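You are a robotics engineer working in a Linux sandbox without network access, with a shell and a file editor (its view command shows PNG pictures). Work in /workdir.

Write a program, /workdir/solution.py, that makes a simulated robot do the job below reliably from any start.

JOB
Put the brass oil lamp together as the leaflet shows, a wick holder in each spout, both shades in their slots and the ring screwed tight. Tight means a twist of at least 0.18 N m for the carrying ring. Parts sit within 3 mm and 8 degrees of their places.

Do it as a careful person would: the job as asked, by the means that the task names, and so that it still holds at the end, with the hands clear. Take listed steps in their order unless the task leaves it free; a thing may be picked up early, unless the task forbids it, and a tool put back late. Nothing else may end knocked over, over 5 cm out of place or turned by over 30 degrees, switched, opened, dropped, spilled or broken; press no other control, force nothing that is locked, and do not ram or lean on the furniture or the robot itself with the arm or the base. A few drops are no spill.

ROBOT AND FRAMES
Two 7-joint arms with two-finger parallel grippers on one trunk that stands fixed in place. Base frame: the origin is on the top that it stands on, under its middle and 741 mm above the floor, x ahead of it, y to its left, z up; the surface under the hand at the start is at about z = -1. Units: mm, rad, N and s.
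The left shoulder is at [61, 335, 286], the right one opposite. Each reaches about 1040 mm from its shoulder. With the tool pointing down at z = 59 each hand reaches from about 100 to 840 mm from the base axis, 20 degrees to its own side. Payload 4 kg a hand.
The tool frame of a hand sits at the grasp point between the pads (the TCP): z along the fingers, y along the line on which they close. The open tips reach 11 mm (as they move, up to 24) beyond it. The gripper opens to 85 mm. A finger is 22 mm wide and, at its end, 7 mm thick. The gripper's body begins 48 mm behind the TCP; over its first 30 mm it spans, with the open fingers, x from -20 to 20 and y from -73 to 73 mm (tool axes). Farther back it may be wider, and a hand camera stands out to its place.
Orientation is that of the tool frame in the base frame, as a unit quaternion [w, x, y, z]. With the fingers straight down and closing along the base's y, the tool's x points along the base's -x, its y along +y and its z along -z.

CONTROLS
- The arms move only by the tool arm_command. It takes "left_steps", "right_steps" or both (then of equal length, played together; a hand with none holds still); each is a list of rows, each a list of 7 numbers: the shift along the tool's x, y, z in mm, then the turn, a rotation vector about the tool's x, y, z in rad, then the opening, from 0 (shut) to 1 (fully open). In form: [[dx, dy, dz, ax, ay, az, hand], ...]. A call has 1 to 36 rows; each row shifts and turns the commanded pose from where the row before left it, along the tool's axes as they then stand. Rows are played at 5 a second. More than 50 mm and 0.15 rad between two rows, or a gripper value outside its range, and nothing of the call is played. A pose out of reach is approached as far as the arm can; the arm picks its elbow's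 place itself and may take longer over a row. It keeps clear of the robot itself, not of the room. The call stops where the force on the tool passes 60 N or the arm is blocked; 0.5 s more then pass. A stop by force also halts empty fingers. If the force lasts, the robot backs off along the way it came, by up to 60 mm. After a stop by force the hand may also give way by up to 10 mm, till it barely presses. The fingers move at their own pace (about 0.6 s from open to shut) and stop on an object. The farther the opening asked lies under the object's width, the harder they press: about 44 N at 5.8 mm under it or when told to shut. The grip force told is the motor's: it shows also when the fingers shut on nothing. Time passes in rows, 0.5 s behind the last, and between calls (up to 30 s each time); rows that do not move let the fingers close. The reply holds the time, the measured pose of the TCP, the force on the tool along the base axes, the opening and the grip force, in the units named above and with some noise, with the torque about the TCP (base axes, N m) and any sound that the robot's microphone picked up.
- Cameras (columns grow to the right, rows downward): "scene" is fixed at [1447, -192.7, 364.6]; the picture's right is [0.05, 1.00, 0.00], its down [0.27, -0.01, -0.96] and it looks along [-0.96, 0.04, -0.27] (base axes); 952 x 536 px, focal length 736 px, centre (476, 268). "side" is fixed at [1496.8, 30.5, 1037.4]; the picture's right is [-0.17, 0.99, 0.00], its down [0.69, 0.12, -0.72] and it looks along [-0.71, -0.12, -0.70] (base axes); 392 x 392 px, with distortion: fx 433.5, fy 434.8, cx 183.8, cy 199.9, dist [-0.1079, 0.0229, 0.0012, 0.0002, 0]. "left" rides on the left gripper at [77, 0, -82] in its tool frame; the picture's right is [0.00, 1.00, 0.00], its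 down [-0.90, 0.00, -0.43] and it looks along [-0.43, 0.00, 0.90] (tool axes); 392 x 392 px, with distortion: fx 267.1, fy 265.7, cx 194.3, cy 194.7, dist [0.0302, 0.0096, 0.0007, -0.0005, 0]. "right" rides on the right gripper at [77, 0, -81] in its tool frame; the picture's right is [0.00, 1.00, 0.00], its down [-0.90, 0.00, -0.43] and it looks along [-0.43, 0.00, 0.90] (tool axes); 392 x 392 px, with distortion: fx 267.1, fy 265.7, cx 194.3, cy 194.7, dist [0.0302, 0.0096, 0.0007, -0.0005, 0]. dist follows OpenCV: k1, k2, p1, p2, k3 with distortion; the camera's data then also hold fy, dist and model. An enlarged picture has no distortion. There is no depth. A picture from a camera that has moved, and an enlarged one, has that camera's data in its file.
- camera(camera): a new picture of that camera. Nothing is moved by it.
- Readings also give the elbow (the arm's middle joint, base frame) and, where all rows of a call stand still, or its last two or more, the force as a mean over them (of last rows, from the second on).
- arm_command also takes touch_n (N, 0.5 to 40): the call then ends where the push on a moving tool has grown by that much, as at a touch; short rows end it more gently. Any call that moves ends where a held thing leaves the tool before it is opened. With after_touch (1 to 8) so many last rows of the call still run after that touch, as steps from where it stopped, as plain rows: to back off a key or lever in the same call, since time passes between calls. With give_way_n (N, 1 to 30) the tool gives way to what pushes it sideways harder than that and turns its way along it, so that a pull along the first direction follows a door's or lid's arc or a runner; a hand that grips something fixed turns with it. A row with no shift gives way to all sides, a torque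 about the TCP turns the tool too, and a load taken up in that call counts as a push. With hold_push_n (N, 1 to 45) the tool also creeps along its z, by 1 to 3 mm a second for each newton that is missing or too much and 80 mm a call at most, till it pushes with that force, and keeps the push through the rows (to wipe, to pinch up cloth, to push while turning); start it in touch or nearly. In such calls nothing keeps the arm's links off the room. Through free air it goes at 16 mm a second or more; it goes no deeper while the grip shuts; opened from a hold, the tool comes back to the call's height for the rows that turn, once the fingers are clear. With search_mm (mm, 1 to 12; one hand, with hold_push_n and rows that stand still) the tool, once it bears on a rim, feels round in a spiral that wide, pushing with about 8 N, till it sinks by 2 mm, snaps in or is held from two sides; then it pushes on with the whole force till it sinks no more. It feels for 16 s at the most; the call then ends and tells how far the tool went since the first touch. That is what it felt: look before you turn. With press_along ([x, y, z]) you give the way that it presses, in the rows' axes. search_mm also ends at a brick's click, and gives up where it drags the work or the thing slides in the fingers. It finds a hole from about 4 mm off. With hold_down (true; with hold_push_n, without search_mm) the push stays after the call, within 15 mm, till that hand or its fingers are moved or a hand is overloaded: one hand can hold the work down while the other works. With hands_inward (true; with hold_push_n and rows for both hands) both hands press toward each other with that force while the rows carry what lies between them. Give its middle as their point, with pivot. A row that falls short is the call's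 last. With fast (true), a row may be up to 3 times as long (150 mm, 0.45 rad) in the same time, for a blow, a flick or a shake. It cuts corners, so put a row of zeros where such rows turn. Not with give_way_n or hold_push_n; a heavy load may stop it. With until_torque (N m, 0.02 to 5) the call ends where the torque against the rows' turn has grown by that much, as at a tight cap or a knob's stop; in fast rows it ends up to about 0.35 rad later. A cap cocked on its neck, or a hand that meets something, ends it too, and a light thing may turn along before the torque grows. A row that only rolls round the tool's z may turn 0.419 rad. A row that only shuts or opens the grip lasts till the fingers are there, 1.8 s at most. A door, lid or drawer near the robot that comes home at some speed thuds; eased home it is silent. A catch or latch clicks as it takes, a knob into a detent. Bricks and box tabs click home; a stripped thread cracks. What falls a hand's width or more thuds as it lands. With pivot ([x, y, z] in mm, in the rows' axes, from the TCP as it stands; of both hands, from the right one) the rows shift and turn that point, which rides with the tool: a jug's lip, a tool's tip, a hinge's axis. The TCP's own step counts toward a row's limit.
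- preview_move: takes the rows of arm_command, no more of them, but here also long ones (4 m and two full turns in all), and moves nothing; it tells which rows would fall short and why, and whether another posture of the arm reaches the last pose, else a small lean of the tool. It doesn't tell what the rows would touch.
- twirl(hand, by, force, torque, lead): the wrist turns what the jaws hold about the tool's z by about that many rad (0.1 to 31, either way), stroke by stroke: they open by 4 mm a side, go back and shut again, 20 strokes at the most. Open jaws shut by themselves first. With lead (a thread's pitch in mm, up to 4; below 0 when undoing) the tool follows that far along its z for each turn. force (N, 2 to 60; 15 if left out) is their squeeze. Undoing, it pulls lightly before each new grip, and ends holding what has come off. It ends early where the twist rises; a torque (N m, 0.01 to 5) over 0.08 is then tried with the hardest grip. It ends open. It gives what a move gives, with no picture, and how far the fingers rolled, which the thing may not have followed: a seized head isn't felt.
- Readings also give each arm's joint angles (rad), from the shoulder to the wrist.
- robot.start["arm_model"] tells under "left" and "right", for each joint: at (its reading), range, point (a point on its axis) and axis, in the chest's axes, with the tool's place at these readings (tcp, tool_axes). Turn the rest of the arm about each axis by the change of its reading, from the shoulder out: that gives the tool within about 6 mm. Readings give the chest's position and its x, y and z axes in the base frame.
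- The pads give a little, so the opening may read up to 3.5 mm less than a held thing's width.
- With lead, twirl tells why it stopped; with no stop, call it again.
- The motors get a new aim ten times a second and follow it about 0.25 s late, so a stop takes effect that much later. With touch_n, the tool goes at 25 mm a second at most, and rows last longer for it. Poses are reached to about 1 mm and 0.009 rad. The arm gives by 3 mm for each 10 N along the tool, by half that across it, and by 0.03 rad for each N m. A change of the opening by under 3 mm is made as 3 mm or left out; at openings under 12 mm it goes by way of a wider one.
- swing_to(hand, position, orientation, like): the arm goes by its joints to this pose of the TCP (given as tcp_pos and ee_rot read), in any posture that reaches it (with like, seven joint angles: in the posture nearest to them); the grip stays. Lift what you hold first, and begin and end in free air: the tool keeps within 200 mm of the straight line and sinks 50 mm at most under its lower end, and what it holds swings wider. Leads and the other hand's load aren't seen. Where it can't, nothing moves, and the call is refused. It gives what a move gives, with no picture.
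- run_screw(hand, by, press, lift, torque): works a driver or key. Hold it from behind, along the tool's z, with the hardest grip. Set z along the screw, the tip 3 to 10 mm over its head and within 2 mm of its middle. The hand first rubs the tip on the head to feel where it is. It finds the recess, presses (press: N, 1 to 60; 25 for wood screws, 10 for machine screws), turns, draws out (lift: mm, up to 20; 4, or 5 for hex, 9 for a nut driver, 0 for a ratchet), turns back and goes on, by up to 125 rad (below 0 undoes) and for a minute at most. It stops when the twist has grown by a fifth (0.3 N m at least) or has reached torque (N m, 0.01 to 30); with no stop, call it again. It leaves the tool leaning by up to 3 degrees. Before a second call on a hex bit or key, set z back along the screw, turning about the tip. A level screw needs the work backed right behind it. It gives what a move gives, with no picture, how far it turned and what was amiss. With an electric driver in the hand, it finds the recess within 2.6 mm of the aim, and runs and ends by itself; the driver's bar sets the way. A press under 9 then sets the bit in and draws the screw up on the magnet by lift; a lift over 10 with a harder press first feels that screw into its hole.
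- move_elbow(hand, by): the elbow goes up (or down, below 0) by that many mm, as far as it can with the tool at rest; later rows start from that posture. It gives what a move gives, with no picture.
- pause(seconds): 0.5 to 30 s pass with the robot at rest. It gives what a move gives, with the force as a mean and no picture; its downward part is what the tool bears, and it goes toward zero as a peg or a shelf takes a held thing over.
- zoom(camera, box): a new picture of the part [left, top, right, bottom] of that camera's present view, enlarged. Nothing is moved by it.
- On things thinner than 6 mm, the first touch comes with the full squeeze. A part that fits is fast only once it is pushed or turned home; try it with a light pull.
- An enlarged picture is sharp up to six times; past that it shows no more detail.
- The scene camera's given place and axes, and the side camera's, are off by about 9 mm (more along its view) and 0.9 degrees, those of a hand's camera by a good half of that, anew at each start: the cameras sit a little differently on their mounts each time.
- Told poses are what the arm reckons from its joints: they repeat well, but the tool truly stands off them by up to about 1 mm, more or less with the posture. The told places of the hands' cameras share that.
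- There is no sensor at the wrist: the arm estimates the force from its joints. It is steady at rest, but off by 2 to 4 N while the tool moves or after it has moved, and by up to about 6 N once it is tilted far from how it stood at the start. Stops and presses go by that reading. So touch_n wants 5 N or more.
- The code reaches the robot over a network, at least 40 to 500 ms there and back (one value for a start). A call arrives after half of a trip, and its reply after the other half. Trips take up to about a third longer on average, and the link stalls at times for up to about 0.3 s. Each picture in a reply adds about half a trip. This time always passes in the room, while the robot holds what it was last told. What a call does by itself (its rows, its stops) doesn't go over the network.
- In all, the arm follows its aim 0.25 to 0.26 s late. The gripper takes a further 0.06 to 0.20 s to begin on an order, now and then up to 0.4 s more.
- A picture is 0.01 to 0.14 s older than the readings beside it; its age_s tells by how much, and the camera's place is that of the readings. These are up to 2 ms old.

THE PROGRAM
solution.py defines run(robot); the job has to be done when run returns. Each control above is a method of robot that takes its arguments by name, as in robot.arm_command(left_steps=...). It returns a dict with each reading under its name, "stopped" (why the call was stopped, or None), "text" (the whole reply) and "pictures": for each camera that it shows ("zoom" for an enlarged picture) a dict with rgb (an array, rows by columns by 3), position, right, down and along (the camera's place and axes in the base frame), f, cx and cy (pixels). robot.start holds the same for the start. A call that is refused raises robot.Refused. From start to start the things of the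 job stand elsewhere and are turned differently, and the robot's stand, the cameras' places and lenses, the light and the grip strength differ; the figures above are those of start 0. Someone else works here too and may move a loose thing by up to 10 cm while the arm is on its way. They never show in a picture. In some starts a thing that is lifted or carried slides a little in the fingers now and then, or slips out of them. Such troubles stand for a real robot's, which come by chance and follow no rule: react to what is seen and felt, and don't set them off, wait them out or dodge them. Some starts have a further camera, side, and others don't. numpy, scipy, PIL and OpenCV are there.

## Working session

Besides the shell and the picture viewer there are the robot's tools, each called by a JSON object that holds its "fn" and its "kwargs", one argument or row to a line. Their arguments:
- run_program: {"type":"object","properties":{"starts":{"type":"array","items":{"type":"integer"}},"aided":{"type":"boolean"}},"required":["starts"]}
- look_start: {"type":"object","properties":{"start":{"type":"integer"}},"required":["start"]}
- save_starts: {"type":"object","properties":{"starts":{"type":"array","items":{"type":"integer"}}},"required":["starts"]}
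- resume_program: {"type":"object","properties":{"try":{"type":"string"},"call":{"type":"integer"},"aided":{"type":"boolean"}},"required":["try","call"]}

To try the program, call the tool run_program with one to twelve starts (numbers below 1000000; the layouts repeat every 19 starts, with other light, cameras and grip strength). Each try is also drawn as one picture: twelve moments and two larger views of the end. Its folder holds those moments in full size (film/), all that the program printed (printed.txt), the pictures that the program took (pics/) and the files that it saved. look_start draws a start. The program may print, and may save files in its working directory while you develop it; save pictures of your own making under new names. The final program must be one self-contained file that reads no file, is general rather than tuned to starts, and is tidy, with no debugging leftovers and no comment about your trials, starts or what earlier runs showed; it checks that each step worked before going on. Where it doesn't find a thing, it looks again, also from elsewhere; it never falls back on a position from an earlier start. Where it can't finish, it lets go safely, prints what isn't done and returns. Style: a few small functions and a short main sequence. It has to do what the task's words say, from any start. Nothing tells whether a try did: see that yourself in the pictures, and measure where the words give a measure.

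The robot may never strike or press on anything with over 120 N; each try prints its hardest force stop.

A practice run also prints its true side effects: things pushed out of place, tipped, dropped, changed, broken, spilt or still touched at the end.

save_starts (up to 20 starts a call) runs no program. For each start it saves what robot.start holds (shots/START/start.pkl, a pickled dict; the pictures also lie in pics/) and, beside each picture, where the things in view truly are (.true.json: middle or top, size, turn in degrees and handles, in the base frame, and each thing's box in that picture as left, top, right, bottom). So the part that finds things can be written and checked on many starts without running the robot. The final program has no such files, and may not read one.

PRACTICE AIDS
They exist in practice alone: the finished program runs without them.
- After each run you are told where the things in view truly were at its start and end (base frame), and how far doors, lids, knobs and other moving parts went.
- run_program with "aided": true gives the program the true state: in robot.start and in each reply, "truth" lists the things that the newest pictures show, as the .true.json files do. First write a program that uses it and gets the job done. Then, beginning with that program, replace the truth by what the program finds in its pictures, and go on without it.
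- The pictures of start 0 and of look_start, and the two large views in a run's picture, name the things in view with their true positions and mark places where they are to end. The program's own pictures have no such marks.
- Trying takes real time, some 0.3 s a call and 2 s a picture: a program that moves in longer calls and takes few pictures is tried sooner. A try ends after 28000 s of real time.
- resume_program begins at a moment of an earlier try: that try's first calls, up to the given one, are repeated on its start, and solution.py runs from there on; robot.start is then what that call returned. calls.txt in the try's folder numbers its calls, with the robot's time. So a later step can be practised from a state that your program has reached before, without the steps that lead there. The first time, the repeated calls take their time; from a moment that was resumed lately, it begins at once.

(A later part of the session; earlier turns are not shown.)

```bash
cd /workdir && cat src/1_shapes.py
```

```text
"""Assembles the brass oil lamp in the leaflet's order.

Lengths are in mm, angles in degrees, poses are 4 x 4 matrices in the base frame.
"""
import collections
import contextlib
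import itertools
import operator
from dataclasses import dataclass
from functools import cached_property
from types import SimpleNamespace

import cv2
import numpy as np
from scipy import ndimage
from scipy.spatial import ConvexHull, cKDTree
from scipy.spatial.transform import Rotation

UP = np.array([0.0, 0.0, 1.0])
RANDOM = np.random.default_rng(0)
inv = np.linalg.inv
norm = np.linalg.norm
first = operator.itemgetter(0)


class Setback(Exception):
    """A step did not work and has to be tried anew."""


# ---------------------------------------------------------------- poses

def pose(place=(0, 0, 0), turn=np.eye(3)):
    """One pose, or a stack of them."""
    place = np.asarray(place, float)
    T = np.zeros(np.broadcast_shapes(place.shape[:-1], turn.shape[:-2]) + (4, 4))
    T[..., :3, :3], T[..., :3, 3], T[..., 3, 3] = turn, place, 1
    return T


def turned(axes, angles):
    return pose(turn=Rotation.from_euler(axes, angles, degrees=True).as_matrix())


def shifted(T, by):
    return pose(by) @ T


def apply(T, points):
    return np.asarray(points, float) @ T[:3, :3].T + T[:3, 3]


def wrapped(angle):
    return (angle + 180) % 360 - 180


def angle_between(A, B):
    return np.degrees(Rotation.from_matrix(A[:3, :3].T @ B[:3, :3]).magnitude())


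def yaw_of(T):
    return np.degrees(np.arctan2(T[1, 0], T[0, 0]))


def lean_of(T):
    return np.degrees(np.arccos(np.clip(T[2, 2], -1, 1)))


# ---------------------------------------------------------------- shapes

def circle(radius, z, corners=40):
    a = np.arange(corners) * 2 * np.pi / corners
    return np.stack([radius * np.cos(a), radius * np.sin(a), np.full(corners, z)], 1)


def lathe(*profile):
    """Points of a turned piece, from (radius, height) pairs."""
    return np.vstack([circle(radius, z) for radius, z in profile])


def oblong(length, width, z):
    return np.array([[-1, -1, 0], [1, -1, 0], [1, 1, 0], [-1, 1, 0]]) * [length / 2, width / 2, 0] + z * UP


def box(xs, ys, zs):
    return np.array(list(itertools.product(xs, ys, zs)), float)


def plate(thickness, *half_outline):
    return np.vstack([box((-x, x), (-thickness / 2, thickness / 2), [z]) for x, z in half_outline])


def hoop(radius, wire, height, links=18):
    """A ring of round wire in the xz plane, as links whose thinner ends lie inside their neighbours."""
    link = np.vstack([apply(turned("y", 360 * along / links), circle(size * wire, 0, 16) + [radius, 0, 0])
                      for along, size in ((-0.9, 0.5), (-0.5, 1), (0.5, 1), (0.9, 0.5))])
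    return [apply(turned("y", 360 * i / links), link) + height * UP for i in range(links)]


class Shape:
    """A solid made of convex pieces; rims are sharp edges, anticlockwise as seen from outside."""

    def __init__(self, pieces, rims=()):
        self.pieces, self.rims = list(pieces), list(rims)
        self.faces = [np.unique(ConvexHull(p).equations.round(6), axis=0) for p in self.pieces]
        self.corners = np.vstack(self.pieces)
        self.bounds = np.r_[np.c_[self.corners.min(0), self.corners.max(0)].ravel(), 0][None]
        self._skins = {}
        self.middle = self.skin(5)[:, 2].mean() * UP
        self.radius = norm(self.corners - self.middle, axis=1).max()

    def skin(self, spacing):
        """Points spread over the surface."""
        if spacing not in self._skins:
            facets = np.vstack([p[ConvexHull(p).simplices] for p in self.pieces])
            areas = norm(np.cross(facets[:, 1] - facets[:, 0], facets[:, 2] - facets[:, 0]), axis=1)
            facets = np.repeat(facets, np.ceil(3 * areas / spacing ** 2).astype(int), 0)
            points = np.einsum("nk,nkd->nd", RANDOM.dirichlet([1, 1, 1], len(facets)), facets)
            points = np.vstack([self.corners, points])
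            self._skins[spacing] = points[np.unique(points // spacing, axis=0, return_index=True)[1]]
        return self._skins[spacing]

    def hides(self, T, points, eye):
        """Which of the points the shape, standing at T, hides from the eye."""
        points, eye = apply(inv(T), points), apply(inv(T), eye)
        rays = (eye - points) / norm(eye - points, axis=1, keepdims=True)
        hidden = np.zeros(len(points), bool)
        for piece, faces in zip(self.pieces, self.faces):
            centre = piece.mean(0)
            near = norm(np.cross(centre - points, rays), axis=1) < norm(piece - centre, axis=1).max() + 1
            slope = rays[near] @ faces[:, :3].T + 1e-12
            reach = -(points[near] @ faces[:, :3].T + faces[:, 3] + 0.03) / slope
            enter, leave = np.where(slope < 0, reach, 0).max(1), np.where(slope > 0, reach, np.inf).min(1)
            hidden[near] |= np.minimum(leave, norm(eye - points[near], axis=1)) > enter
        return hidden


# ---------------------------------------------------------------- the lamp

@dataclass(eq=False)
class Grip:
    """A way to hold an upright part: where, how wide, at which tilt best and how deep in the fingers."""
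    height: float
    width: float
    tilt: float
    heading: float = 0
    bite: float = 15
    least_bite: float = 3
    tip_gap: float = 0.7
    cost: float = 0


@dataclass(eq=False)
class Kind:
    """A sort of part; it may rest at any of its leans, and looks the same again after `period` degrees."""
    name: str
    shape: Shape
    grips: list
    leans: tuple = (0,)
    period: int = 15
    count: int = 1

    def twins(self, T):
        return T @ turned("z", np.arange(0, 360, self.period)[:, None])

    def resting(self, lean, table):
        """The poses in which the part can rest above the origin at this lean."""
        yaws = np.arange(0, 360 if lean % 180 else self.period, 5 if self.shape.radius > 50 else 15)
        return turned("z", yaws[:, None]) @ Part(self, turned("x", lean)).set_on(table).pose


@dataclass(eq=False)
class Part:
    kind: Kind
    pose: np.ndarray

    @property
    def middle(self):
        return apply(self.pose, self.kind.shape.middle)

    @property
    def solid(self):
        return self.kind.shape, self.pose

    def set_on(self, table):
        """The part at the height at which it rests; an upright shade stands in its rack."""
        ground = table + SHADE_RACK_FLOOR * (self.kind is SHADE and lean_of(self.pose) < 20)
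        return Part(self.kind, shifted(self.pose, (ground - apply(self.pose, self.kind.shape.corners)[:, 2].min()) * UP))


@dataclass(eq=False)
class Seat:
    """Where a part belongs on the part that carries it.

    It slides down by `depth` to get there, has nothing to catch on in the last `leeway` of that,
    and is let go `release` above its place (below 0: when it touches).
    """
    kind: Kind
    carrier: Kind
    place: np.ndarray
    depth: float
    leeway: float = 6
    release: float = -2


ROD_TOP, ROD_SHOULDER, BORE, SPOUT_TOP, SHADE_RACK_FLOOR = 210, 192, 6.05, 30, 6
WOOD_HEIGHT, LEAFLET_HEIGHT = 16, 270
SPOUTS = box((-43.8, 43.8), (-43.8, 43.8), [0])
SLOTS = box((-72, 72), [0], [0])

PIN = lathe((3, ROD_SHOULDER), (3, 208.2), (2, ROD_TOP))
BAR_TOP = oblong(9.7, 5.7, ROD_SHOULDER - 0.7)
BAR = np.vstack([oblong(8.4, 4.4, ROD_SHOULDER), BAR_TOP, oblong(9.7, 5.7, 22)])
ROD = Shape([BAR, PIN], [BAR_TOP, circle(2, ROD_TOP)])
FOOT = Kind("foot", Shape(
    [lathe((66.5, 0), (66.5, 4), (55, 9), (40, 15), (22, 20), (20, 22)), BAR, PIN],
    [circle(20, 22)]), [], period=180)
VASE = Kind("vase", Shape(
    [lathe((17, 0), (17, 4), (12, 8)), lathe((10.5, 35), (14, 39), (14, 42)),
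     lathe((12, 8), (15.5, 11), (18.3, 15), (19.7, 19), (19.7, 23), (18.2, 27), (15, 31), (10.5, 36))],
    [circle(14, 42), circle(BORE, 42), circle(17, 0)[::-1], circle(BORE, 0)[::-1]]),
    [Grip(21, 39.4, 57)], (0, 82, 180))
BALL = Kind("ball", Shape(
    [lathe((11, 0), (14.5, 3), (16, 6.5), (16.4, 10), (16, 13.5), (14.5, 17), (11, 20))],
    [circle(BORE, 20)]), [Grip(10, 32, 55)])
FONT = Kind("font", Shape(
    [lathe((18, 0), (26, 7), (27.8, 14), (27.8, 21), (27, 28), (24, 36))]
    + [lathe((4, 4), (9.4, 11), (9.4, SPOUT_TOP)) + spout for spout in SPOUTS]
    + [apply(turned("yz", [96, a]), lathe((5, 24), (5, 56))) + 15.5 * UP for a in range(45, 360, 90)],
    [circle(24, 36), oblong(10.6, 6.6, 36)] + [circle(r, SPOUT_TOP) + spout for spout in SPOUTS for r in (6.4, 9.4)]),
    [Grip(18, 55.5, 35, heading, 11) for heading in (0, 90)], period=180)
FONT_HOLE = Shape([box((-5.3, 5.3), (-3.3, 3.3), (35.98, 36))])
COTTON = Shape([lathe((3.1, 26), (3.1, 34), (2, 37))])
SPOUT_RIM = lathe((11, 5), (11, 8), (11, 10.5))
WICK = Kind("wick holder", Shape(
    [lathe((2.6, 0), (3.8, 2), (3.8, 12)), lathe((7.3, 12), (7.3, 23), (5, 26)), *COTTON.pieces],
    [circle(5, 26)]), [Grip(20, 14.8, 10, bite=6, least_bite=1)], (0, 90), count=4)
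COVER = Kind("font cover", Shape(
    [lathe((24.4, 0), (24.4, 8), (18.8, 11.5), (11, 14))],
    [circle(BORE, 14), circle(24.4, 8)]), [Grip(7, 48.8, 25)])
BEAM = Kind("shade arm", Shape(
    [box((-90, 90), (-8, 8), (0, 12))],
    [oblong(180, 16, 12), oblong(10.6, 6.6, 12)] + [oblong(15.5, 4.3, 12) + slot for slot in SLOTS]),
    [Grip(15, 16, 25)], period=180)
BEAM_ON_EDGE = Kind(BEAM.name, Shape([box((-90, 90), (-6, 6), (0, 16))], [oblong(180, 12, 16)]),
                    [Grip(16, 12, 0, bite=5)], period=180)
SPOOL = Kind("spool", Shape(
    [lathe((14, 0), (13.5, 4), (9, 7)), lathe((9, 7), (10, 20), (9, 33)), lathe((9, 33), (13.5, 36), (14, 40))],
    [circle(14, 40), circle(BORE, 40), circle(14, 0)[::-1], circle(BORE, 0)[::-1]]), [Grip(38, 28, 20)], (0, 90))
COLLAR = Kind("collar", Shape(
    [lathe((13.7, 0), (15.7, 2), (15.7, 10), (13.7, 12))],
    [circle(BORE, 12)]), [Grip(9, 31.5, 15)])
RING = Kind("carrying ring", Shape(
    [lathe((10.8, 0), (10.8, 12.8), (7, 17.5))] + hoop(16.1, 3.3, 33.3),
    [circle(10.8, 0)[::-1]]), [Grip(49, 6.6, 0, bite=20), Grip(33, 39, -45, 90, cost=5)], (0, 101), period=180)
LEAF = [(11.7, 11), (20.6, 25), (22.7, 50.5), (14, 62.5), (0, 68.5)]
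SHADE = Kind("shade", Shape(
    [plate(3, (7, 0), (7, 11)), plate(3, *LEAF)],
    [np.array([[x, -1.5, z], [x, 1.5, z], [u, 1.5, w], [u, -1.5, w]]) * [side, side, 1]
     for (x, z), (u, w) in zip(LEAF[1:3], LEAF[2:]) for side in (-1, 1)]),
    [Grip(50, 3, 0, bite=18), Grip(48, 45.5, 55, 90, least_bite=1, tip_gap=-0.6, cost=5)],
    (0, 90, 10, 75, 105), period=180, count=2)


def on_rod(kind, height):
    return Seat(kind, FOOT, height * UP, ROD_TOP - height, np.clip(ROD_SHOULDER - height - 3, 3, 12))


KINDS = [VASE, BALL, FONT, WICK, COVER, BEAM, SPOOL, COLLAR, RING, SHADE]
STEPS = [on_rod(VASE, 22), on_rod(BALL, 64), on_rod(FONT, 84),
         *[Seat(WICK, FONT, spout + 18 * UP, 12, release=1) for spout in SPOUTS],
         on_rod(COVER, 120), on_rod(BEAM, 134), on_rod(SPOOL, 146), on_rod(COLLAR, 186),
         Seat(RING, FOOT, 198 * UP, 12, 8),
         *[Seat(SHADE, BEAM, slot + UP, 11, release=1) for slot in SLOTS]]
```

```bash
cd /workdir && cat src/2_vision.py
```

```text
# ---------------------------------------------------------------- pictures

class Picture:
    """An undistorted picture from a camera at `eye`; screens are (shape, pose) pairs that may hide things."""

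    def __init__(self, data, eye, screens=()):
        self.rgb = np.asarray(data["rgb"], np.float32)
        self.eye, self.screens = eye, list(screens)
        self.f, self.centre = data["f"], np.array([data["cx"], data["cy"]]) - 0.5
        self.size = np.array(self.rgb.shape[1::-1])
        self.tones = cv2.GaussianBlur(np.sqrt(self.rgb + 4), (0, 0), 0.9)

    def project(self, points):
        local = apply(inv(self.eye), points)
        return self.centre + self.f * local[..., :2] / np.maximum(local[..., 2:], 5)

    def holds(self, pixels, border=0):
        return ((pixels >= border) & (pixels <= self.size - 1 - border)).all(-1)

    def scale_at(self, point):
        """Pixels to the mm."""
        return self.f / max(apply(inv(self.eye), point)[2], 5)

    def point_at(self, pixel, height):
        ray = self.eye[:3, :3] @ [*(pixel - self.centre) / self.f, 1]
        return self.eye[:3, 3] + ray * (height - self.eye[2, 3]) / min(ray[2], -0.01)

    def part_ahead(self, piece):
        """What lies ahead of the camera of a convex piece."""
        depths = apply(inv(self.eye), piece)[:, 2:] - 5
        ahead = depths[:, 0] > 0
        shares = depths[ahead, None] / (depths[ahead, None] - depths[~ahead])
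        cuts = piece[ahead, None] + shares * (piece[~ahead] - piece[ahead, None])
        return np.vstack([piece[ahead], cuts.reshape(-1, 3)])

    def mask(self, solids):
        """The pixels that these (shape, pose) pairs cover."""
        mask = np.zeros(self.rgb.shape[:2], np.uint8)
        for shape, T in solids:
            pieces = [self.part_ahead(apply(T, piece)) for piece in shape.pieces]
            fill(mask, [self.project(piece) for piece in pieces if len(piece)])
        return mask > 0

    @cached_property
    def colours(self):
        """Masks of the blue table, brass, wood, and all that is pale."""
        red, green, blue = cv2.GaussianBlur(self.rgb, (0, 0), 0.8).transpose(2, 0, 1)
        table = (blue - red > 0.3 * blue + 6) & (blue > green + 4)
        brass = (green - blue > 0.38 * green + 4) & (red > blue) | (green > 215) & (2 * green - red - blue > 45)
        pale = ~table & ~brass & (green > 90)
        wood = pale & (red - blue > 0.1 * red) & (green - blue > 0.04 * green)
        return SimpleNamespace(table=table, brass=brass, pale=pale, wood=wood)

    def cotton_at(self, T):
        """How much of the wick's white end shows, if a wick holder is at T."""
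        mask = self.mask([(COTTON, T)])
        return self.colours.pale[mask].sum() / max(mask.sum(), 1)

    def edge_field(self, blur):
        """Strength and doubled direction of the edges, so that all clear edges count alike."""
        gy, gx = np.gradient(self.tones, axis=(0, 1))
        xx, xy, yy = (gx * gx).sum(2), (gx * gy).sum(2), (gy * gy).sum(2)
        around = cv2.GaussianBlur(xx + yy, (0, 0), 3)
        return cv2.GaussianBlur(np.dstack([xx - yy, 2 * xy]) / (around + 0.03)[..., None], (0, 0), blur)


def fill(canvas, clouds):
    for cloud in clouds:
        cv2.fillConvexPoly(canvas, cv2.convexHull(np.round(cloud * 16).astype(np.int32)), 1, shift=4)


def sample(image, pixels):
    pixels = pixels.astype(np.float32)
    return cv2.remap(image, pixels[..., 0], pixels[..., 1], cv2.INTER_LINEAR, borderMode=cv2.BORDER_REPLICATE)


def trace(picture, loop, spacing):
    """Points along a closed line in space, with the line's normals in the picture."""
    loop = np.vstack([loop, loop[:1]])
    steps = np.diff(picture.project(loop), axis=0)
    lengths = norm(steps, axis=1) + 1e-9
    ends = np.cumsum(lengths)
    at = np.arange(spacing / 2, ends[-1], spacing)
    i = np.searchsorted(ends, at)
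    points = loop[i + 1] - (loop[i + 1] - loop[i]) * ((ends[i] - at) / lengths[i])[:, None]
    return points, steps[i, ::-1] * [1, -1] / lengths[i, None]


def outline(picture, shape, T, screens, spacing=5):
    """The points of the shape's edges that the picture can show past the screens, with their normals."""
    eye, loops = picture.eye[:3, 3], []
    for piece in shape.pieces:
        piece = apply(T, piece)
        loops.append(piece[cv2.convexHull(picture.project(piece).astype(np.float32), returnPoints=False)[:, 0]])
    for rim in shape.rims:
        rim = apply(T, rim)
        if np.cross(rim[1] - rim[0], rim[2] - rim[1]) @ (eye - rim[0]) > 0:
            loops.append(rim)
    points, normals = map(np.vstack, zip(*[trace(picture, loop, spacing) for loop in loops]))
    seen = picture.holds(picture.project(points), 4)
    for solid, at in [(shape, T)] + screens:
        seen[seen] = ~solid.hides(at, points[seen], eye)
    return points[seen], normals[seen]


def edge_offsets(picture, pixels, normals, reach):
    """How far along each normal the best edge lies, and how clear it is (0 to 1)."""
    along = np.arange(-reach - 1, reach + 1.1, 0.5)
    tones = sample(picture.tones, pixels[:, None] + along[:, None] * normals[:, None])
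    slope, along = norm(tones[:, 2:] - tones[:, :-2], axis=2), along[2:-2]
    before, here, after = slope[:, :-2], slope[:, 1:-1], slope[:, 2:]
    peaks = here * ((here >= before) & (here > after))
    best = np.arange(len(pixels)), np.argmax(peaks * np.exp(-(along / reach) ** 2), 1)
    bend = np.minimum(before[best] - 2 * here[best] + after[best], -1e-6)
    offsets = along[best[1]] + np.clip(0.25 * (before[best] - after[best]) / bend, -0.5, 0.5)
    return offsets, np.clip((peaks[best] - 0.08) / 0.2, 0, 1)


class Fit:
    """Lays a shape's edges onto those in the pictures, starting from a guess.

    `spread` tells how far the guess may be off along and about `axes`.
    The result is `pose`, and `quality`: the share of the edges that were found there.
    """

    def __init__(self, shape, guess, pictures, spread, axes=np.eye(3)):
        self.shape, self.guess, self.pictures = shape, guess, pictures
        self.frame, self.spread = pose(apply(guess, shape.middle), axes), np.array(spread, float)
        self.change, self.quality = np.zeros(6), 0.0
        for width in (1.0, 0.3, 0.1):
            self.search(width)
        for reach in (4, 3, 2.5, 2.5, 2.5):
            self.snap(reach)
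        self.pose = self.motion(self.change) @ guess

    def motion(self, change):
        change = change * self.spread
        return self.frame @ pose(change[:3], Rotation.from_rotvec(change[3:], degrees=True).as_matrix()) @ inv(self.frame)

    def edges(self):
        """For each picture: the edge pixels, their normals, how they move with the pose, and weights that favour rare directions."""
        now = self.motion(self.change)
        nudges = [self.motion(self.change + step) @ inv(now) for step in np.eye(6) * 0.01]
        for picture in self.pictures:
            points, normals = outline(picture, self.shape, now @ self.guess, picture.screens)
            if len(points) >= 10:
                pixels = picture.project(points)
                flow = np.stack([picture.project(apply(nudge, points)) - pixels for nudge in nudges], 2) / 0.01
                rarity = 1 / (0.05 + ((normals @ (normals.T @ normals)) * normals).sum(1) / len(normals))
                yield picture, pixels, normals, flow, rarity / rarity.mean()

    def search(self, width):
        trials = RANDOM.normal(size=(1200, 6)) * width * np.linspace(0, 1, 1200)[:, None] ** 0.3
        scores = np.zeros(len(trials))
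        for picture, pixels, normals, flow, rarity in self.edges():
            some = slice(None, None, 1 + len(pixels) // 250)
            (nx, ny), flow = normals[some].T, flow[some]
            field = picture.edge_field(np.clip(0.12 * width * np.sqrt((flow ** 2).sum((1, 2)).mean()), 0.8, 7))
            moved = pixels[some] + (trials @ flow.reshape(-1, 6).T).reshape(len(trials), -1, 2)
            scores += (sample(field, moved) * np.stack([nx * nx - ny * ny, 2 * nx * ny], 1)).sum(2) @ rarity[some]
        self.change += trials[np.argmax(scores * (1 - 0.006 * ((self.change + trials) ** 2).sum(1)))]

    def snap(self, reach):
        system, pull, found = np.eye(6), -self.change, [[0.0]]
        for picture, pixels, normals, flow, rarity in self.edges():
            offsets, clear = edge_offsets(picture, pixels, normals, reach)
            rows = np.einsum("nk,nkd->nd", normals, flow)
            weights = 0.3 * rarity * clear / (1 + (3 * offsets / reach) ** 2)
            system, pull = system + rows.T * weights @ rows, pull + rows.T @ (weights * offsets)
            found.append(rarity * clear * (abs(offsets) < 1.6))
        self.change += np.linalg.solve(system, pull)
        self.quality = np.concatenate(found).mean()


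def best_of(fits):
    return max(fits, key=lambda fit: fit.quality)


def grown(mask, by):
    return cv2.distanceTransform((~mask).astype(np.uint8), cv2.DIST_L2, 5) <= by


def opened(mask, by):
    return grown(~grown(~mask, by), by)


def patches(mask, least):
    """The connected patches of a mask that have at least so many pixels, the largest first."""
    labels, _ = ndimage.label(mask)
    sizes = np.bincount(labels.ravel())
    return [labels == label for label in np.argsort(-sizes) if label and sizes[label] >= least]


def large(mask, least):
    return np.any([np.zeros_like(mask), *patches(mask, least)], axis=0)


def stencil(mask, scale):
    """Weights that sum votes of 1 on the mask and of -1 around it to 1."""
    band = grown(mask, max(3 * scale, 1.5)) & ~mask
    return (mask / max(mask.sum(), 1) - band / max(band.sum(), 1)).astype(np.float32) / 2


class Scene:
    """A picture of the table. `votes` is 1 where a part may be, -1 where none is and 0 where it cannot tell."""

    def __init__(self, picture, table):
        self.picture, self.table = picture, table
        self.scale = picture.scale_at(picture.point_at(picture.size / 2, table))
        self.hidden = grown(np.pad(picture.mask(picture.screens)[1:-1, 1:-1], 1, constant_values=True), 2)
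        bulk = large(opened(picture.colours.pale, 1), 500 * self.scale ** 2)
        ground = large(picture.colours.table | grown(bulk, 1), 130 * self.scale ** 2)
        self.votes = np.where(self.hidden, 0, np.where(opened(~ground, 1), 1, -1)).astype(np.float32)

    def covered_by(self, parts):
        return grown(self.picture.mask([part.solid for part in parts]), 1.5 + 3 * self.scale)

    def lacks(self, part):
        """Whether the bare table shows at the part's place."""
        mask = opened(self.picture.mask([part.solid]), 2)
        bare = self.picture.colours.table & ~self.hidden
        return (self.covered_by([part]) & ~bare).sum() < 0.3 * mask.sum()

    def suspects(self):
        """The patches that have a part's size and lie on the table or on wood."""
        colours = self.picture.colours
        for patch in patches(self.votes > 0, 70 * self.scale ** 2):
            area, around = patch.sum() / self.scale ** 2, grown(patch, 2 + 3 * self.scale) & (self.votes < 0)
            stout = area < 3000 and opened(patch, 5 * self.scale).any()
            if area < 60000 and (stout or colours.brass[patch].sum() > 25 * self.scale ** 2):
                if (colours.table | colours.wood)[around].sum() > 0.5 * around.sum():
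                    yield patch

    def is_cut(self, part):
        return (self.covered_by([part]) & self.hidden).any()

    def is_by_wood(self, part):
        return (grown(self.covered_by([part]), 12 * self.scale) & opened(self.picture.colours.wood, 3)).any()

    def place_of(self, patch, height):
        return self.picture.point_at(np.argwhere(patch).mean(0)[::-1], height)

    def slide(self, kind, T, votes, shrink, pixels):
        """Slides the outline of a resting part over the pixels of a patch; gives the best score and the part there."""
        picture, middle = self.picture, apply(T, kind.shape.middle)
        there = shifted(T, picture.point_at(pixels.mean(0) / shrink, middle[2]) - middle)
        clouds = [np.clip(picture.project(apply(there, piece)) * shrink - pixels.mean(0), -90, 90)
                  for piece in kind.shape.pieces]
        half = abs(np.vstack(clouds)).max(0).astype(int) + 5
        mask = np.zeros(2 * half[::-1] + 1, np.uint8)
        fill(mask, [cloud + half for cloud in clouds])
        (left, top), (right, bottom) = pixels.min(0) - half + 100, pixels.max(0) + half + 101
        scores = cv2.matchTemplate(votes[top:bottom, left:right], stencil(mask > 0, 0.8), cv2.TM_CCORR)
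        _, score, _, best = cv2.minMaxLoc(scores)
        place = picture.point_at((pixels.min(0) + best + 0.5) / shrink - 0.5, middle[2])
        return score, Part(kind, shifted(T, place - middle))

    def match(self, kind, guess, propped=False):
        """Fits a resting part to the picture; gives how well it matches, from 0 to 1, and the part."""
        if lean_of(guess) > 20:
            axes, spread = np.eye(3), (0.5, 4, 4, 5) if propped else (0.3, 1, 1, 5)
        else:
            axes, spread = guess[:3, :3], (0.3, 3, 1, 4) if kind is SHADE else (0.3, 0.01, 0.01, 5 * (kind.period > 90))
        fit = Fit(kind.shape, guess, [self.picture], (2.5, 2.5, *spread), axes)
        mask = self.picture.mask([(kind.shape, fit.pose)])
        weights = stencil(mask, self.scale)
        agreement = (weights * self.votes).sum() / max(abs(weights * self.votes).sum(), 0.75)
        right_colour = (self.picture.colours.brass[mask].sum() > 0.15 * mask.sum()) != (kind is COLLAR)
        return right_colour * (0.6 * agreement + 0.4 * fit.quality - 0.02 * (lean_of(guess) > 5) - 0.05 * propped), Part(kind, fit.pose)

    def propped_poses(self, part):
        """Poses in which a flat part looks much the same, but leans on a block or lies on it."""
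        pixel, flat = self.picture.project(part.middle), part.set_on(self.table + WOOD_HEIGHT)
        leaning = [Part(part.kind, turned("zxz", [-side, slope, side]) @ part.pose).set_on(self.table)
                   for side in range(0, 360, 45) for slope in (14, 24)]
        return [shifted(other.pose, self.picture.point_at(pixel, other.middle[2]) - other.middle)
                for other in [flat, *leaning]]

    def judge(self, part):
        """The best match of a part near its pose, or in one that looks much the same."""
        kind, guesses = part.kind, [part.pose]
        if kind is WICK and lean_of(part.pose) > 20:
            guesses = [max(part.pose, part.pose @ pose(37 * UP) @ turned("y", 180), key=self.picture.cotton_at)]
        elif kind is SHADE and lean_of(part.pose) < 20:
            plumb = pose(part.middle) @ turned("z", yaw_of(part.pose))
            guesses = [plumb @ turned("x", lean) @ pose(-kind.shape.middle) for lean in (0, 0, 0, -11, -11, 11, 11)]
        elif kind is SHADE:
            place = self.picture.point_at(self.picture.project(part.middle), self.table + 1.5)
            yaw = np.degrees(np.arctan2(part.pose[0, 2], -part.pose[1, 2]))
            guesses = [pose(place) @ turned("xz", [90, yaw]) @ pose(-kind.shape.middle)] * 2
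        match, part = max((self.match(kind, guess) for guess in guesses), key=first)
        if kind is SHADE and lean_of(part.pose) > 20 and self.is_by_wood(part):
            return max([(match, part)] + [self.match(kind, T, True) for T in self.propped_poses(part)], key=first)
        if kind is FONT:
            part.pose = max(part.pose, part.pose @ turned("z", 90),
                            key=lambda T: Fit(FONT_HOLE, T, [self.picture], [0.2] * 6).quality)
        return match, part

    def identify(self, patch, kinds):
        """The part that best explains a patch or a good share of it, if any does."""
        shrink = 0.8 / self.scale
        votes = np.pad(cv2.resize(self.votes, None, fx=shrink, fy=shrink, interpolation=cv2.INTER_AREA), (100, 102))
        pixels = (np.argwhere(patch)[::1 + patch.sum() // 300, ::-1] * shrink).astype(int)
        span = norm(np.ptp(pixels, axis=0)) / 0.8
        tried = [max((self.slide(kind, T, votes, shrink, pixels) for T in kind.resting(lean, self.table)), key=first)
                 for kind in kinds if span > 0.7 * kind.shape.radius for lean in kind.leans]
        judged = [self.judge(part) for score, part in tried if score > max(0.4, max(tried, key=first)[0] - 0.25)]
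        found = [(match + 0.3 * self.picture.mask([part.solid])[patch].mean(), part) for match, part in judged
                 if match > 0.66 and (part.kind.shape.radius > 50 or not self.is_cut(part))]
        return max(found, key=first, default=(0, None))[1]

    def strangers(self, known):
        """The patches that the known parts do not account for."""
        covered = self.covered_by(known)
        return [patch for patch in self.suspects() if opened(patch & ~covered, 1).sum() > 70 * self.scale ** 2]

    def parts_in(self, patch, kinds):
        """The parts that make up a patch, taken off one at a time."""
        part = self.identify(patch, kinds)
        if part:
            yield part
            covered = self.covered_by([part]) & patch
            self.votes[covered] = 0
            for rest in patches(opened(patch & ~covered, 1), 70 * self.scale ** 2) if covered.any() else []:
                yield from self.parts_in(rest, kinds)
```

```bash
cd /workdir && cat src/3_hand.py
```

```text
# ---------------------------------------------------------------- hands

FULL_OPENING, SAFE_HEIGHT, ELBOW_HEIGHT = 85, 380, 520
SHOULDER, UPPER_ARM, FOREARM, WRIST = np.array([60.0, 330.0, 286.0]), 421, 314, 310


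def attitude(heading, tilt):
    """Fingers down and camera toward the heading, then tilted so that the fingers point that way."""
    return turned("ZYX", [heading, -tilt, 180])


def angles_of(T):
    """The heading and the tilt of a tool."""
    return np.degrees([np.arctan2(T[0, 1], -T[1, 1]), np.arctan2(T[2, 0], -T[2, 2])])


def tip_depth(opening):
    return np.sqrt(57.15 ** 2 - (opening / 2 - 5.1) ** 2) - 32.5


def hand_boxes(opening):
    """The hand as boxes mirrored in y: ranges of x, y and z in the tool frame, and the rounding."""
    y, tip = opening / 2, tip_depth(opening)
    return np.array([[-11, 11, y, y + 6.5, tip - 38, tip, 2],  # pad
                     [-7.5, 7.5, y + 6, y + 13, tip - 45, tip - 6, 2],  # finger
                     [-19.5, 19.5, y + 3, y + 20, tip - 75, tip - 38, 5],  # inner knuckle
                     [-13, 13, y + 10, y + 32, -90, tip - 50, 6],  # outer knuckle
                     [-20, 20, -45, 45, -100, -48, 5],  # palm
                     [-34, 34, -45, 45, -110, -76, 8],  # heel of the palm
                     [-10, 10, 30, 62 + y / 6, -101, tip - 72, 6],  # link
                     [-56, -32, -17, 17, -116, -77, 2],  # plug
                     [66, 99, -22, 22, -111, -77, 10],  # camera
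                     [-38, 38, -45, 45, -240, -96, 15],  # body
                     [0, 75, -46, 46, -165, -110, 10],  # camera mount
                     [-65, 65, -65, 65, -370, -200, 55]])  # wrist


def mirrored(boxes):
    return Shape([box(b[:2], side * b[2:4], b[4:6]) for b in boxes for side in (-1, 1)])


def fingers(opening):
    return mirrored(hand_boxes(opening)[:5])


PAD_STRIPES = mirrored(np.array([[10.98, 11, 42.55, 44.1, -26, 8.3], [10.98, 11, 44.1, 49.15, -26, 8.3]]))
TRUNK = Shape([lathe((54, -5), (51, 55)), box((-100, 53), (-27, 27), (55, 118)),
               np.vstack([circle(20, 100) - [20, 0, 0], circle(20, 700) - [120, 0, 0]])]
              + [piece + SHOULDER * [1, side, 0] for side in (-1, 1)
                 for piece in (lathe((48, 0), (50, 340)), box((-51, 51), (-51, 51), (-5, 8)))])


def rows_through(start, way, opening, stride, swing):
    rows = []
    for here, there in zip([start, *way], way):
        change = inv(here) @ there
        turn = Rotation.from_matrix(change[:3, :3]).as_rotvec()
        count = int(max(norm(change[:3, 3]) / stride, norm(turn) / swing)) + 1
        for i in range(count):
            shift = Rotation.from_rotvec(-turn * i / count).apply(change[:3, 3] / count)
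            rows.append(np.r_[shift, turn / count, opening / FULL_OPENING].tolist())
    return rows


class Hand:
    """One arm with its gripper and camera. `load` is the hold on the part that it carries, if any."""

    def __init__(self, robot, side):
        self.robot, self.side, self.reply = robot, side, robot.start
        self.opening, self.load, self.heard_fall = FULL_OPENING, None, False
        self.outward = 1 if side == "left" else -1
        self.shoulder = SHOULDER * [1, self.outward, 1]
        self.rest = shifted(attitude(30 * self.outward, 0), (380, 560 * self.outward, SAFE_HEIGHT))
        self.lens = robot.start["pictures"][side]
        axes = Rotation.from_matrix(np.array([self.lens[k] for k in ("right", "down", "along")]).T)
        self.mount = inv(self.at) @ pose(self.lens["position"], axes.as_matrix())

    def reading(self, name):
        return np.array(self.reply[f"{self.side}_{name}"])

    @property
    def at(self):
        return pose(self.reading("tcp_pos"), Rotation.from_quat(np.roll(self.reading("ee_rot"), -1)).as_matrix())

    def is_parked(self):
        return norm((self.at - self.rest)[:3, 3]) < 10

    def is_up(self):
        return self.at[2, 3] > SAFE_HEIGHT - 35

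    def wrist_at(self, T):
        return T[:3, 3] - WRIST * T[:3, 2]

    def bearing_at(self, T):
        x, y, _ = self.wrist_at(T) - self.shoulder
        return np.degrees(np.arctan2(y, x))

    def twist_at(self, T):
        return wrapped(angles_of(T)[0] - self.bearing_at(T))

    def elbow_at(self, T):
        """The highest place that the elbow can have with the tool at T."""
        ahead = self.wrist_at(T) - self.shoulder
        along = (UPPER_ARM ** 2 - FOREARM ** 2 + ahead @ ahead) / (2 * norm(ahead))
        ahead /= norm(ahead)
        across = UP - ahead * ahead[2]
        return self.shoulder + along * ahead + np.sqrt(max(UPPER_ARM ** 2 - along ** 2, 0)) * across / norm(across)

    def strain(self, T):
        """How near the arm is to its limits with the tool at T; infinite beyond them."""
        ahead = self.wrist_at(T) - self.shoulder
        bend = np.degrees(np.arccos(np.clip((self.wrist_at(T) - self.elbow_at(T)) @ T[:3, 2] / FOREARM, -1, 1)))
        slack = np.array([UPPER_ARM + FOREARM - 6 - norm(ahead), norm(ahead) - 255, norm(ahead[:2]) - 40,
                          3 * (120 - bend), 3 * (150 - abs(self.bearing_at(T)))])
        return (50 / (slack + 5)).sum() + (self.twist_at(T) / 150) ** 4 if slack.min() > 0 else np.inf

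    def play(self, rows, **manner):
        """Plays the rows and tells whether all of them ran."""
        for begin in range(0, len(rows), 36):
            try:
                self.reply = self.robot.arm_command(**{f"{self.side}_steps": rows[begin:begin + 36]}, **manner)
            except self.robot.Refused:
                return False
            self.heard_fall |= "thud" in self.reply["text"]
            if self.reply["stopped"] or "out of reach" in self.reply["text"]:
                return False
        return True

    def stay(self, count=1, **manner):
        self.play([[0, 0, 0, 0, 0, 0, self.opening / FULL_OPENING]] * count, **manner)

    def roll(self, angle, **manner):
        count = int(abs(angle) / 22) + 1
        return self.play([[0, 0, 0, 0, 0, float(np.radians(angle / count)), self.opening / FULL_OPENING]] * count, **manner)

    def set_opening(self, opening):
        self.opening = float(opening)
        self.stay()

    def go(self, *way, stride=40, swing=0.14, **manner):
        return self.play(rows_through(self.at, way, self.opening, stride, swing), **manner)

    def can_go(self, *way):
        rows = rows_through(self.at, way, self.opening, 1000, 1.6)
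        try:
            return "every row is in reach" in self.robot.preview_move(**{f"{self.side}_steps": rows})["text"]
        except self.robot.Refused:
            return False

    def move(self, *way, **manner):
        if not (self.can_go(*way) and self.go(*way, **manner)):
            raise Setback(f"the {self.side} hand did not get through")

    def settle(self, T):
        """Goes to a pose as exactly as the arm can."""
        self.move(T, stride=15)
        for _ in range(3):
            miss = T[:3, 3] - self.at[:3, 3]
            if abs(miss[:2]).max() > 0.55:
                self.go(shifted(self.at, 0.8 * miss))

    def swing(self, T):
        """Goes by the joints into a posture with the elbow up, and tells whether there was a way."""
        for _ in range(3):
            with contextlib.suppress(self.robot.Refused):
                self.reply = self.robot.swing_to(
                    hand=self.side, position=T[:3, 3].tolist(),
                    orientation=np.roll(Rotation.from_matrix(T[:3, :3]).as_quat(), 1).tolist(),
                    like=[float(np.radians(-self.outward * self.bearing_at(T))), 0, 0, 1.5, 0, 1, 0])
                return True
        return False

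    def raise_elbow(self, height=np.inf):
        sag = min(self.elbow_at(self.at)[2], height) - self.reading("elbow")[2]
        if sag > 40:
            with contextlib.suppress(self.robot.Refused):
                self.reply = self.robot.move_elbow(hand=self.side, by=float(min(sag - 10, 200)))

    def follow(self, way):
        """Goes a long way in legs and lifts the elbow after each, so that the arm stays above the leaflet."""
        leg = []
        for T in way:
            leg.append(T)
            if T is way[-1] or norm(self.wrist_at(T) - self.wrist_at(self.at)) + 3 * angle_between(T, self.at) > 200:
                self.move(*leg, stride=35 if self.load else 45)
                self.raise_elbow(ELBOW_HEIGHT)
                leg = []

    def picture(self, point=None, radius=0):
        """An undistorted picture of the surroundings of a point, or of all that the camera sees."""
        whole = Picture(self.lens, self.at @ self.mount)
        middle, half = whole.size / 2, whole.size[0] / 2
        if point is not None:
            half = np.clip(radius * whole.scale_at(point), half / 6, half)
            middle = np.clip(whole.project(point), half, whole.size - half)
        frame = np.clip(np.r_[middle - half, middle + half], 0, whole.size[0]).tolist()
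        data = self.robot.zoom(camera=self.side, box=frame)["pictures"]["zoom"]
        return Picture(data, whole.eye, [(fingers(self.reading("grip_width")), self.at), (TRUNK, pose())])

    def calibrate(self):
        """Finds how the camera really sits, from the stripes on the open pads."""
        pictures = [self.picture(apply(self.at, (11, y, -11)), 33) for y in (-46, 46)]
        for picture in pictures:
            picture.eye, picture.screens = self.mount, []
        best = Fit(PAD_STRIPES, pose(), pictures, (4, 4, 4, 0.3, 0.3, 0.3))
        for scatter in (5, 2) * 12:
            guess = pose(best.pose[:3, 3] + scatter * RANDOM.normal(size=3))
            best = best_of([best, Fit(PAD_STRIPES, guess, pictures, (2, 2, 2, 0.3, 0.3, 0.3))])
        self.mount = inv(best.pose) @ self.mount
        return best.quality > 0.85
```

```bash
cd /workdir && cat src/4_bench.py
```

```text
# ---------------------------------------------------------------- what stands where

CELL = 5
CELLS = np.mgrid[-300:1100:CELL, -950:550:CELL, 0:1].transpose(1, 2, 3, 0)[:, :, 0].astype(float)
LOOKOUTS = {"left": [(400, 100, 0, 20), (210, 190, 35, -5)],
            "right": [(330, -550, -40, 15), (650, -330, 0, 25), (450, -150, 0, 25), (210, -190, 0, -5)]}


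class Bench:
    """The table, the loose parts on it, and the lamp as far as it is built."""

    def __init__(self):
        self.table, self.loose, self.foot, self.fitted = -4.0, [], None, {}
        self.free, self.wood = np.zeros((2,) + CELLS.shape[:2], bool)
        self.failed_grasps = []

    @property
    def lamp(self):
        return [self.foot, *self.fitted.values()] if self.foot else []

    @property
    def open_seats(self):
        return [seat for seat in STEPS if seat not in self.fitted]

    def spare(self, kind):
        return [part for part in self.loose if part.kind.name == kind.name]

    def missing(self, kind):
        return kind.count - len(self.spare(kind)) - sum(part.kind is kind for part in self.lamp)

    def carrier(self, seat):
        return next(part for part in self.lamp if part.kind is seat.carrier)

    def goal(self, seat):
        return self.carrier(seat).pose @ pose(seat.place)

    def lamp_kind(self):
        """The lamp as one thing to look for."""
        placed = [(part.kind.shape, inv(self.foot.pose) @ part.pose) for part in self.lamp] or [(FOOT.shape, pose())]
        shape = Shape([apply(T, piece) for shape, T in placed for piece in shape.pieces])
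        return Kind("lamp", shape, [], period=180)

    def move_lamp(self, change):
        for part in self.lamp:
            part.pose = change @ part.pose

    def note(self, part, picture):
        """Takes in a part that was just seen, in place of what was believed before."""
        if part.kind in KINDS:
            self.loose = [old for old in self.loose if norm((old.middle - part.middle)[:2]) > 12] + [part]
            if self.missing(part.kind) < 0:
                self.loose.remove(self.spare(part.kind)[0])
        elif self.foot:
            self.move_lamp(nearest_twin(part, self.foot.pose) @ inv(self.foot.pose))
        else:
            self.foot = Part(FOOT, Fit(FOOT.shape, part.pose, [picture], (2, 2, 4, 0.01, 0.01, 5)).pose)
            self.table = self.foot.pose[2, 3]

    def study(self, picture):
        scene = Scene(picture, self.table)
        self.loose = [part for part in self.loose if not scene.lacks(part)]
        for patch in scene.strangers(self.loose + self.lamp):
            for part in scene.parts_in(patch, KINDS + [self.lamp_kind()]):
                self.note(part, picture)

    def chart(self, scene):
        picture = scene.picture
        for layer, mask, height in ((self.free, picture.colours.table, 0), (self.wood, picture.colours.wood, WOOD_HEIGHT)):
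            pixels = picture.project(CELLS + (self.table + height) * UP)
            layer |= picture.holds(pixels) & (sample(np.float32(mask & ~scene.hidden), pixels) > 0.5)

    def look_around(self, hand):
        """Takes an overview from where the hand is, and a closer picture of all that is new in it."""
        scene = Scene(hand.picture(), self.table)
        self.chart(scene)
        self.loose = [part for part in self.loose if not scene.lacks(part)]
        for patch in scene.strangers(self.loose + self.lamp):
            place = scene.place_of(patch, self.table + 15)
            if scene.covered_by(self.loose + self.lamp)[patch].mean() < 0.95 and norm(place) < 1100:
                self.study(hand.picture(place, 125))

    def fixtures(self):
        """Points on the wooden blocks, and on a box around the leaflet: the one large thing that is not the lamp."""
        top = np.zeros(self.free.shape, np.uint8)
        fill(top, [np.argwhere(opened(self.free, 3))[:, ::-1]])
        taken = (top > 0) & ~self.free
        tall = large(opened(taken, 40 / CELL), 25000 / CELL ** 2)
        blocks = grown(opened(taken & self.wood, 1), 2) & taken
        wall = CELLS[tall & grown(~tall, 1)][::2]
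        points = [CELLS[blocks] + WOOD_HEIGHT * UP, CELLS[::4, ::4][tall[::4, ::4]] + LEAFLET_HEIGHT * UP]
        return np.vstack(points + [wall + z * UP for z in range(LEAFLET_HEIGHT, 0, -25)]) + self.table * UP


def nearest_twin(part, like):
    """Of the poses that the part may as well be said to have, the one that is turned most like the given."""
    change = inv(part.pose) @ like
    spin = np.degrees(np.arctan2(change[1, 0] - change[0, 1], change[0, 0] + change[1, 1]))
    return part.pose @ turned("z", 180 * round(spin / 180) if part.kind.period == 180 else spin)


# ---------------------------------------------------------------- planning

LEAST_GAP, ROUTE_GAP, JAW_PLAY = 1.5, 24, 13


def lowest(boxes, T):
    reach = np.minimum((boxes[:, 0:6:2] + boxes[:, 6:]) * T[2, :3], (boxes[:, 1:6:2] - boxes[:, 6:]) * T[2, :3])
    return T[2, 3] + (reach.sum(1) - boxes[:, 6]).min()


def gap(boxes, T, points):
    """The distance, up to 30, between the points and rounded boxes that are mirrored in y."""
    low, high, rounding = boxes[:, 0:6:2], boxes[:, 1:6:2], boxes[:, 6:]
    local = (points - T[:3, 3]) @ T[:3, :3]
    x, y, z = local.T
    np.abs(y, out=y)
    (x0, _, z0), (x1, y1, z1) = low.min(0) - 30, high.max(0) + 30
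    near = local[(y < y1) & (x > x0) & (x < x1) & (z > z0) & (z < z1), None]
    outside = np.maximum(np.maximum(low + rounding - near, near - high + rounding), 0)
    return (np.sqrt(np.einsum("pbk,pbk->pb", outside, outside)) - rounding.T).min(initial=30)


@dataclass(eq=False)
class Hold:
    """A hand's hold on a part; `tool` is the tool's pose in the part's frame."""
    kind: Kind
    tool: np.ndarray
    width: float
    cost: float = 0


class Room:
    """All that a hand has to keep clear of."""

    def __init__(self, bench, without=None):
        parts = [apply(part.pose, part.kind.shape.skin(5)) for part in bench.loose + bench.lamp if part is not without]
        self.table, self.points = bench.table, np.vstack([bench.fixtures(), TRUNK.skin(10), *parts])
        self.tree = cKDTree(self.points)

    def clearance(self, hand, T, opening, load=None):
        boxes = hand_boxes(opening)
        elbow = hand.elbow_at(T)
        arm = np.linspace([hand.wrist_at(T), (hand.shoulder + elbow) / 2], elbow, 6)
        gaps = [gap(boxes, T, self.points), lowest(boxes[2:], T) - self.table - 4,
                self.tree.query(arm, distance_upper_bound=90)[0].min() - 60]
        if load:
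            gaps.append(gap(load.kind.shape.bounds, T @ inv(load.tool), self.points))
            gaps.append(lowest(load.kind.shape.bounds, T @ inv(load.tool)) - self.table)
        return min(gaps)

    def effort(self, hand, T, opening, depth=0):
        """How hard it is to take or leave a part with the tool at T; infinite where it cannot be done."""
        if not -52 < angles_of(T)[1] < 72:
            return np.inf
        hover, lifted, _ = approach(T)
        stops = [T, shifted(T, (depth + 15) * UP), shifted(T, depth / 2 * UP), (hover + lifted) / 2, hover]
        total = max(hand.strain(stop) for stop in (stops[0], stops[1], hover))
        for stop in stops:
            if total < np.inf:
                clearance = self.clearance(hand, stop, opening)
                total += 6 / clearance if clearance > LEAST_GAP else np.inf
        return total

    def obstruction(self, eye, part):
        """How far other things reach into the cone of sight from the eye to a part."""
        shares = np.linspace(0.12, 0.9, 30)
        beside = self.tree.query(part.middle + shares[:, None] * (eye - part.middle))[0]
        return (min(part.kind.shape.radius, 30) * (1 - shares) + 3 - beside).max(initial=0)

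    def routes(self, hand, start, end, opening, load=None, margin=ROUTE_GAP):
        """Clear ways between two tool poses that go no higher than they have to, the plainest first."""
        shares = np.linspace(0, 1, 31)[:, None]
        angles = Rotation.from_matrix([start[:3, :3], end[:3, :3]]).as_euler("ZYX", degrees=True)
        headings = [hand.bearing_at(T) + hand.twist_at(T) for T in (start, end)]
        turn, ahead = headings[1] - headings[0], (end - start)[:3, 3] * [1, 1, 0]
        turn = wrapped(turn) if abs(wrapped(turn)) < 30 else turn
        aside = np.cross(UP, ahead) / max(norm(ahead), 1) * np.sin(np.pi * shares)
        at_start, at_end = (self.clearance(hand, T, opening, load) - 0.5 for T in (start, end))
        gaps = np.minimum(np.minimum(at_start + 80 * shares, at_end + 80 * shares[::-1]), margin)[:, 0]
        for bulge, swing in itertools.product((0, 100, -100, 200, -200), (turn, turn - np.copysign(360, turn))):
            if abs(swing) <= max(abs(turn), 270):
                turns = turned("ZYX", angles[0] + shares * [swing, *wrapped(angles[1] - angles[0])[1:]])
                way = pose(start[:3, 3] + shares * ahead + bulge * aside) @ turns
                way[1:, 2, 3] = min(start[2, 3], end[2, 3]) if load else np.linspace(start, end, 31)[1:, 2, 3]
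                way[-1] = end
                if self.lift_clear(hand, way, gaps, opening, load):
                    yield [*way[::3], end]

    def lift_clear(self, hand, way, gaps, opening, load):
        """Lifts the poses of a way, without dips, until each has its gap; tells whether that could be done."""
        def is_clear(T, least):
            in_reach = hand.strain(T) < np.inf or hand.strain(way[0]) > 8
            return in_reach and self.clearance(hand, T, opening, load) >= least

        for T, least in zip(way[1:-1], gaps[1:-1]):
            while not is_clear(T, least):
                T[2, 3] += 20
                if T[2, 3] > SAFE_HEIGHT + 40:
                    return False
        heights = ndimage.maximum_filter1d(way[:, 2, 3], 5)
        way[:, 2, 3] = np.minimum(np.maximum.accumulate(heights), np.maximum.accumulate(heights[::-1])[::-1])
        way[:, 2, 3] = np.interp(range(len(way)), range(0, len(way), 3), way[::3, 2, 3])
        return all(is_clear(T, min(least, 12)) for T, least in zip(way[1:-1], gaps[1:-1]))


def approach(T):
    """The way in to a part: from behind, along the fingers, and last straight down."""
    lifted = shifted(T, 15 * UP)
    return [lifted @ pose((0, 0, -60)), lifted, T]


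def holds(part, table):
    """The holds that a part allows as it rests, each as deep in the fingers as the table and its seat let it be."""
    keep_off = np.vstack([part.kind.shape.skin(5)] + [SPOUT_RIM] * (part.kind is WICK))
    for grip, tilt in itertools.product(part.kind.grips, range(-180, 180, 5)):
        turn, upright = attitude(grip.heading, tilt), lean_of(part.pose) < 20
        twin = min(part.kind.twins(part.pose), key=lambda T: abs((T @ turn)[2, 1]) + (T @ turn)[2, 2])
        slant, boxes = angles_of(twin @ turn)[1], hand_boxes(grip.width + 3)
        if not -52 < slant < 72 or upright and (tilt < -20 or tilt % 10 and abs(tilt - grip.tilt) > 10):
            continue
        for bite, corner in itertools.product(np.arange(grip.bite, grip.least_bite - 0.1, -0.5), (1, 0.5, 0, -0.5)):
            touch = (corner * np.clip(slant / 30, -1, 1) * min(bite - 11, 0), 0, tip_depth(grip.width) - bite)
            tool = pose(grip.height * UP) @ turn @ inv(pose(touch))
            if lowest(boxes, twin @ tool) > table + grip.tip_gap and gap(boxes, tool, keep_off) > 0:
                yield Hold(part.kind, tool, grip.width, abs(tilt - grip.tilt) / 10 + (grip.bite - bite) / 10 + grip.cost)
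                break


def stations(room, hand, hold, poses, depth=0):
    """The few easiest of these poses of a part, well apart, as (effort, pose) pairs."""
    chosen = []
    level = [T for T in poses if abs((T @ hold.tool)[2, 1]) < {BEAM_ON_EDGE: 0.8, SHADE: 0.5}.get(hold.kind, 0.25)]
    rated = [(room.effort(hand, T @ hold.tool, hold.width + JAW_PLAY, depth), T) for T in level]
    for effort, T in sorted(rated, key=first):
        if effort < np.inf and all(angle_between(T, other) > 25 for _, other in chosen):
            chosen.append((effort, T))
    return chosen[:5]


@dataclass(eq=False)
class Plan:
    """How a hand brings a part from one pose to another: onto a seat, or else onto the table."""
    hand: Hand
    hold: Hold
    part: Part
    start: np.ndarray
    goal: np.ndarray
    seat: Seat
    cost: float


def plans(bench, hands, part, goals, seat=None, surcharge=0):
    """Ways to bring a part to one of the goals in one hold; the ring's seat needs a hold that can spin it."""
    def drawbacks(hand, T):
        failures = sum(norm((T - old)[:3, 3]) < 15 and angle_between(T, old) < 20 for old in bench.failed_grasps)
        hidden = room.obstruction((approach(T)[0] @ hand.mount)[:3, 3], part)
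        return 4 * failures + hidden + angle_between(hand.at, T) / 240

    room, found = Room(bench, without=part), []
    for hold, hand in itertools.product(holds(part, bench.table), hands):
        if seat and part.kind is RING and lean_of(hold.tool) < 179:
            continue
        starts = stations(room, hand, hold, part.kind.twins(part.pose))
        ends = stations(room, hand, hold, goals, seat.depth if seat else 0) if starts else []
        for taking, start in starts:
            cost = surcharge + hold.cost + taking + drawbacks(hand, start @ hold.tool)
            found += [Plan(hand, hold, part, start, goal, seat, cost + leaving + angle_between(start, goal) / 120)
                      for leaving, goal in ends]
    return found


def free_spots(bench, hands, part):
    """Roomy places on the table that both hands can reach, the best first."""
    free = bench.free.copy()
    for other in bench.loose + bench.lamp[:1]:
        free &= norm((CELLS - other.middle)[..., :2], axis=2) > min(other.kind.shape.radius, 100)
    space = ndimage.distance_transform_edt(free)[::4, ::4] * CELL
    rated, spots = [], []
    for spot, around in zip(CELLS[::4, ::4].reshape(-1, 3), space.ravel()):
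        if around > part.kind.shape.radius + 5 and spot[0] > 150:
            strain = sum(min(hand.strain(shifted(attitude(0, 0), spot + 100 * UP)), 8) for hand in hands)
            rated.append((strain + 200 / around + norm(spot - part.middle) / 200, spot))
    for _, spot in sorted(rated, key=first):
        if all(norm(spot - other) > 70 for other in spots):
            spots.append(spot)
    return spots[:5]


def resting_poses(bench, kind, lean, spot):
    return pose(spot) @ turned("z", np.arange(0, 360, 15)[:, None]) @ kind.resting(lean, bench.table)[0]


def plans_to_stand(bench, hands, part, spots):
    """Ways to stand a part upright on one of the spots; a shade arm on its edge is leaned past its balance."""
    lean = 52 if part.kind is BEAM_ON_EDGE else 0
    return [plan for spot in spots if part.kind is not SHADE
            for plan in plans(bench, hands, part, resting_poses(bench, part.kind, lean, spot))]


def plans_to_fit(bench, hands, part, seat):
    return plans(bench, hands, part, seat.kind.twins(bench.goal(seat)), seat) if part.kind is seat.kind else []


def plans_to_lay(bench, hands, part, spots, seat):
    """Ways to lay a part down anew, such that it is easy to fit or to stand up from there."""
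    rated = []
    for spot in spots:
        for T in resting_poses(bench, part.kind, part.kind.leans[1], spot)[::2]:
            laid = Part(part.kind, T)
            onward = plans_to_fit(bench, hands, laid, seat) + plans_to_stand(bench, hands, laid, [spot])
            rated.append((min((plan.cost for plan in onward), default=50), T))
    return [plan for cost, T in sorted(rated, key=first)[:20]
            for plan in plans(bench, hands, part, part.kind.twins(T), surcharge=cost - min(map(first, rated)))]


def choices(bench, hands, seat):
    """Lists of plans that help to fill a seat, the most direct first."""
    spare = bench.spare(seat.kind)
    for part in spare:
        yield plans_to_fit(bench, hands, part, seat)
    neighbours = [(norm(part.middle - spare[0].middle) - part.kind.shape.radius, part)
                  for part in bench.loose if part not in spare]
    for part in spare + [part for distance, part in sorted(neighbours, key=first) if distance < 70]:
        spots = free_spots(bench, hands, part)
        yield plans_to_stand(bench, hands, part, spots)
        if lean_of(part.pose) > 20:
            yield plans_to_lay(bench, hands, part, spots, seat)
```

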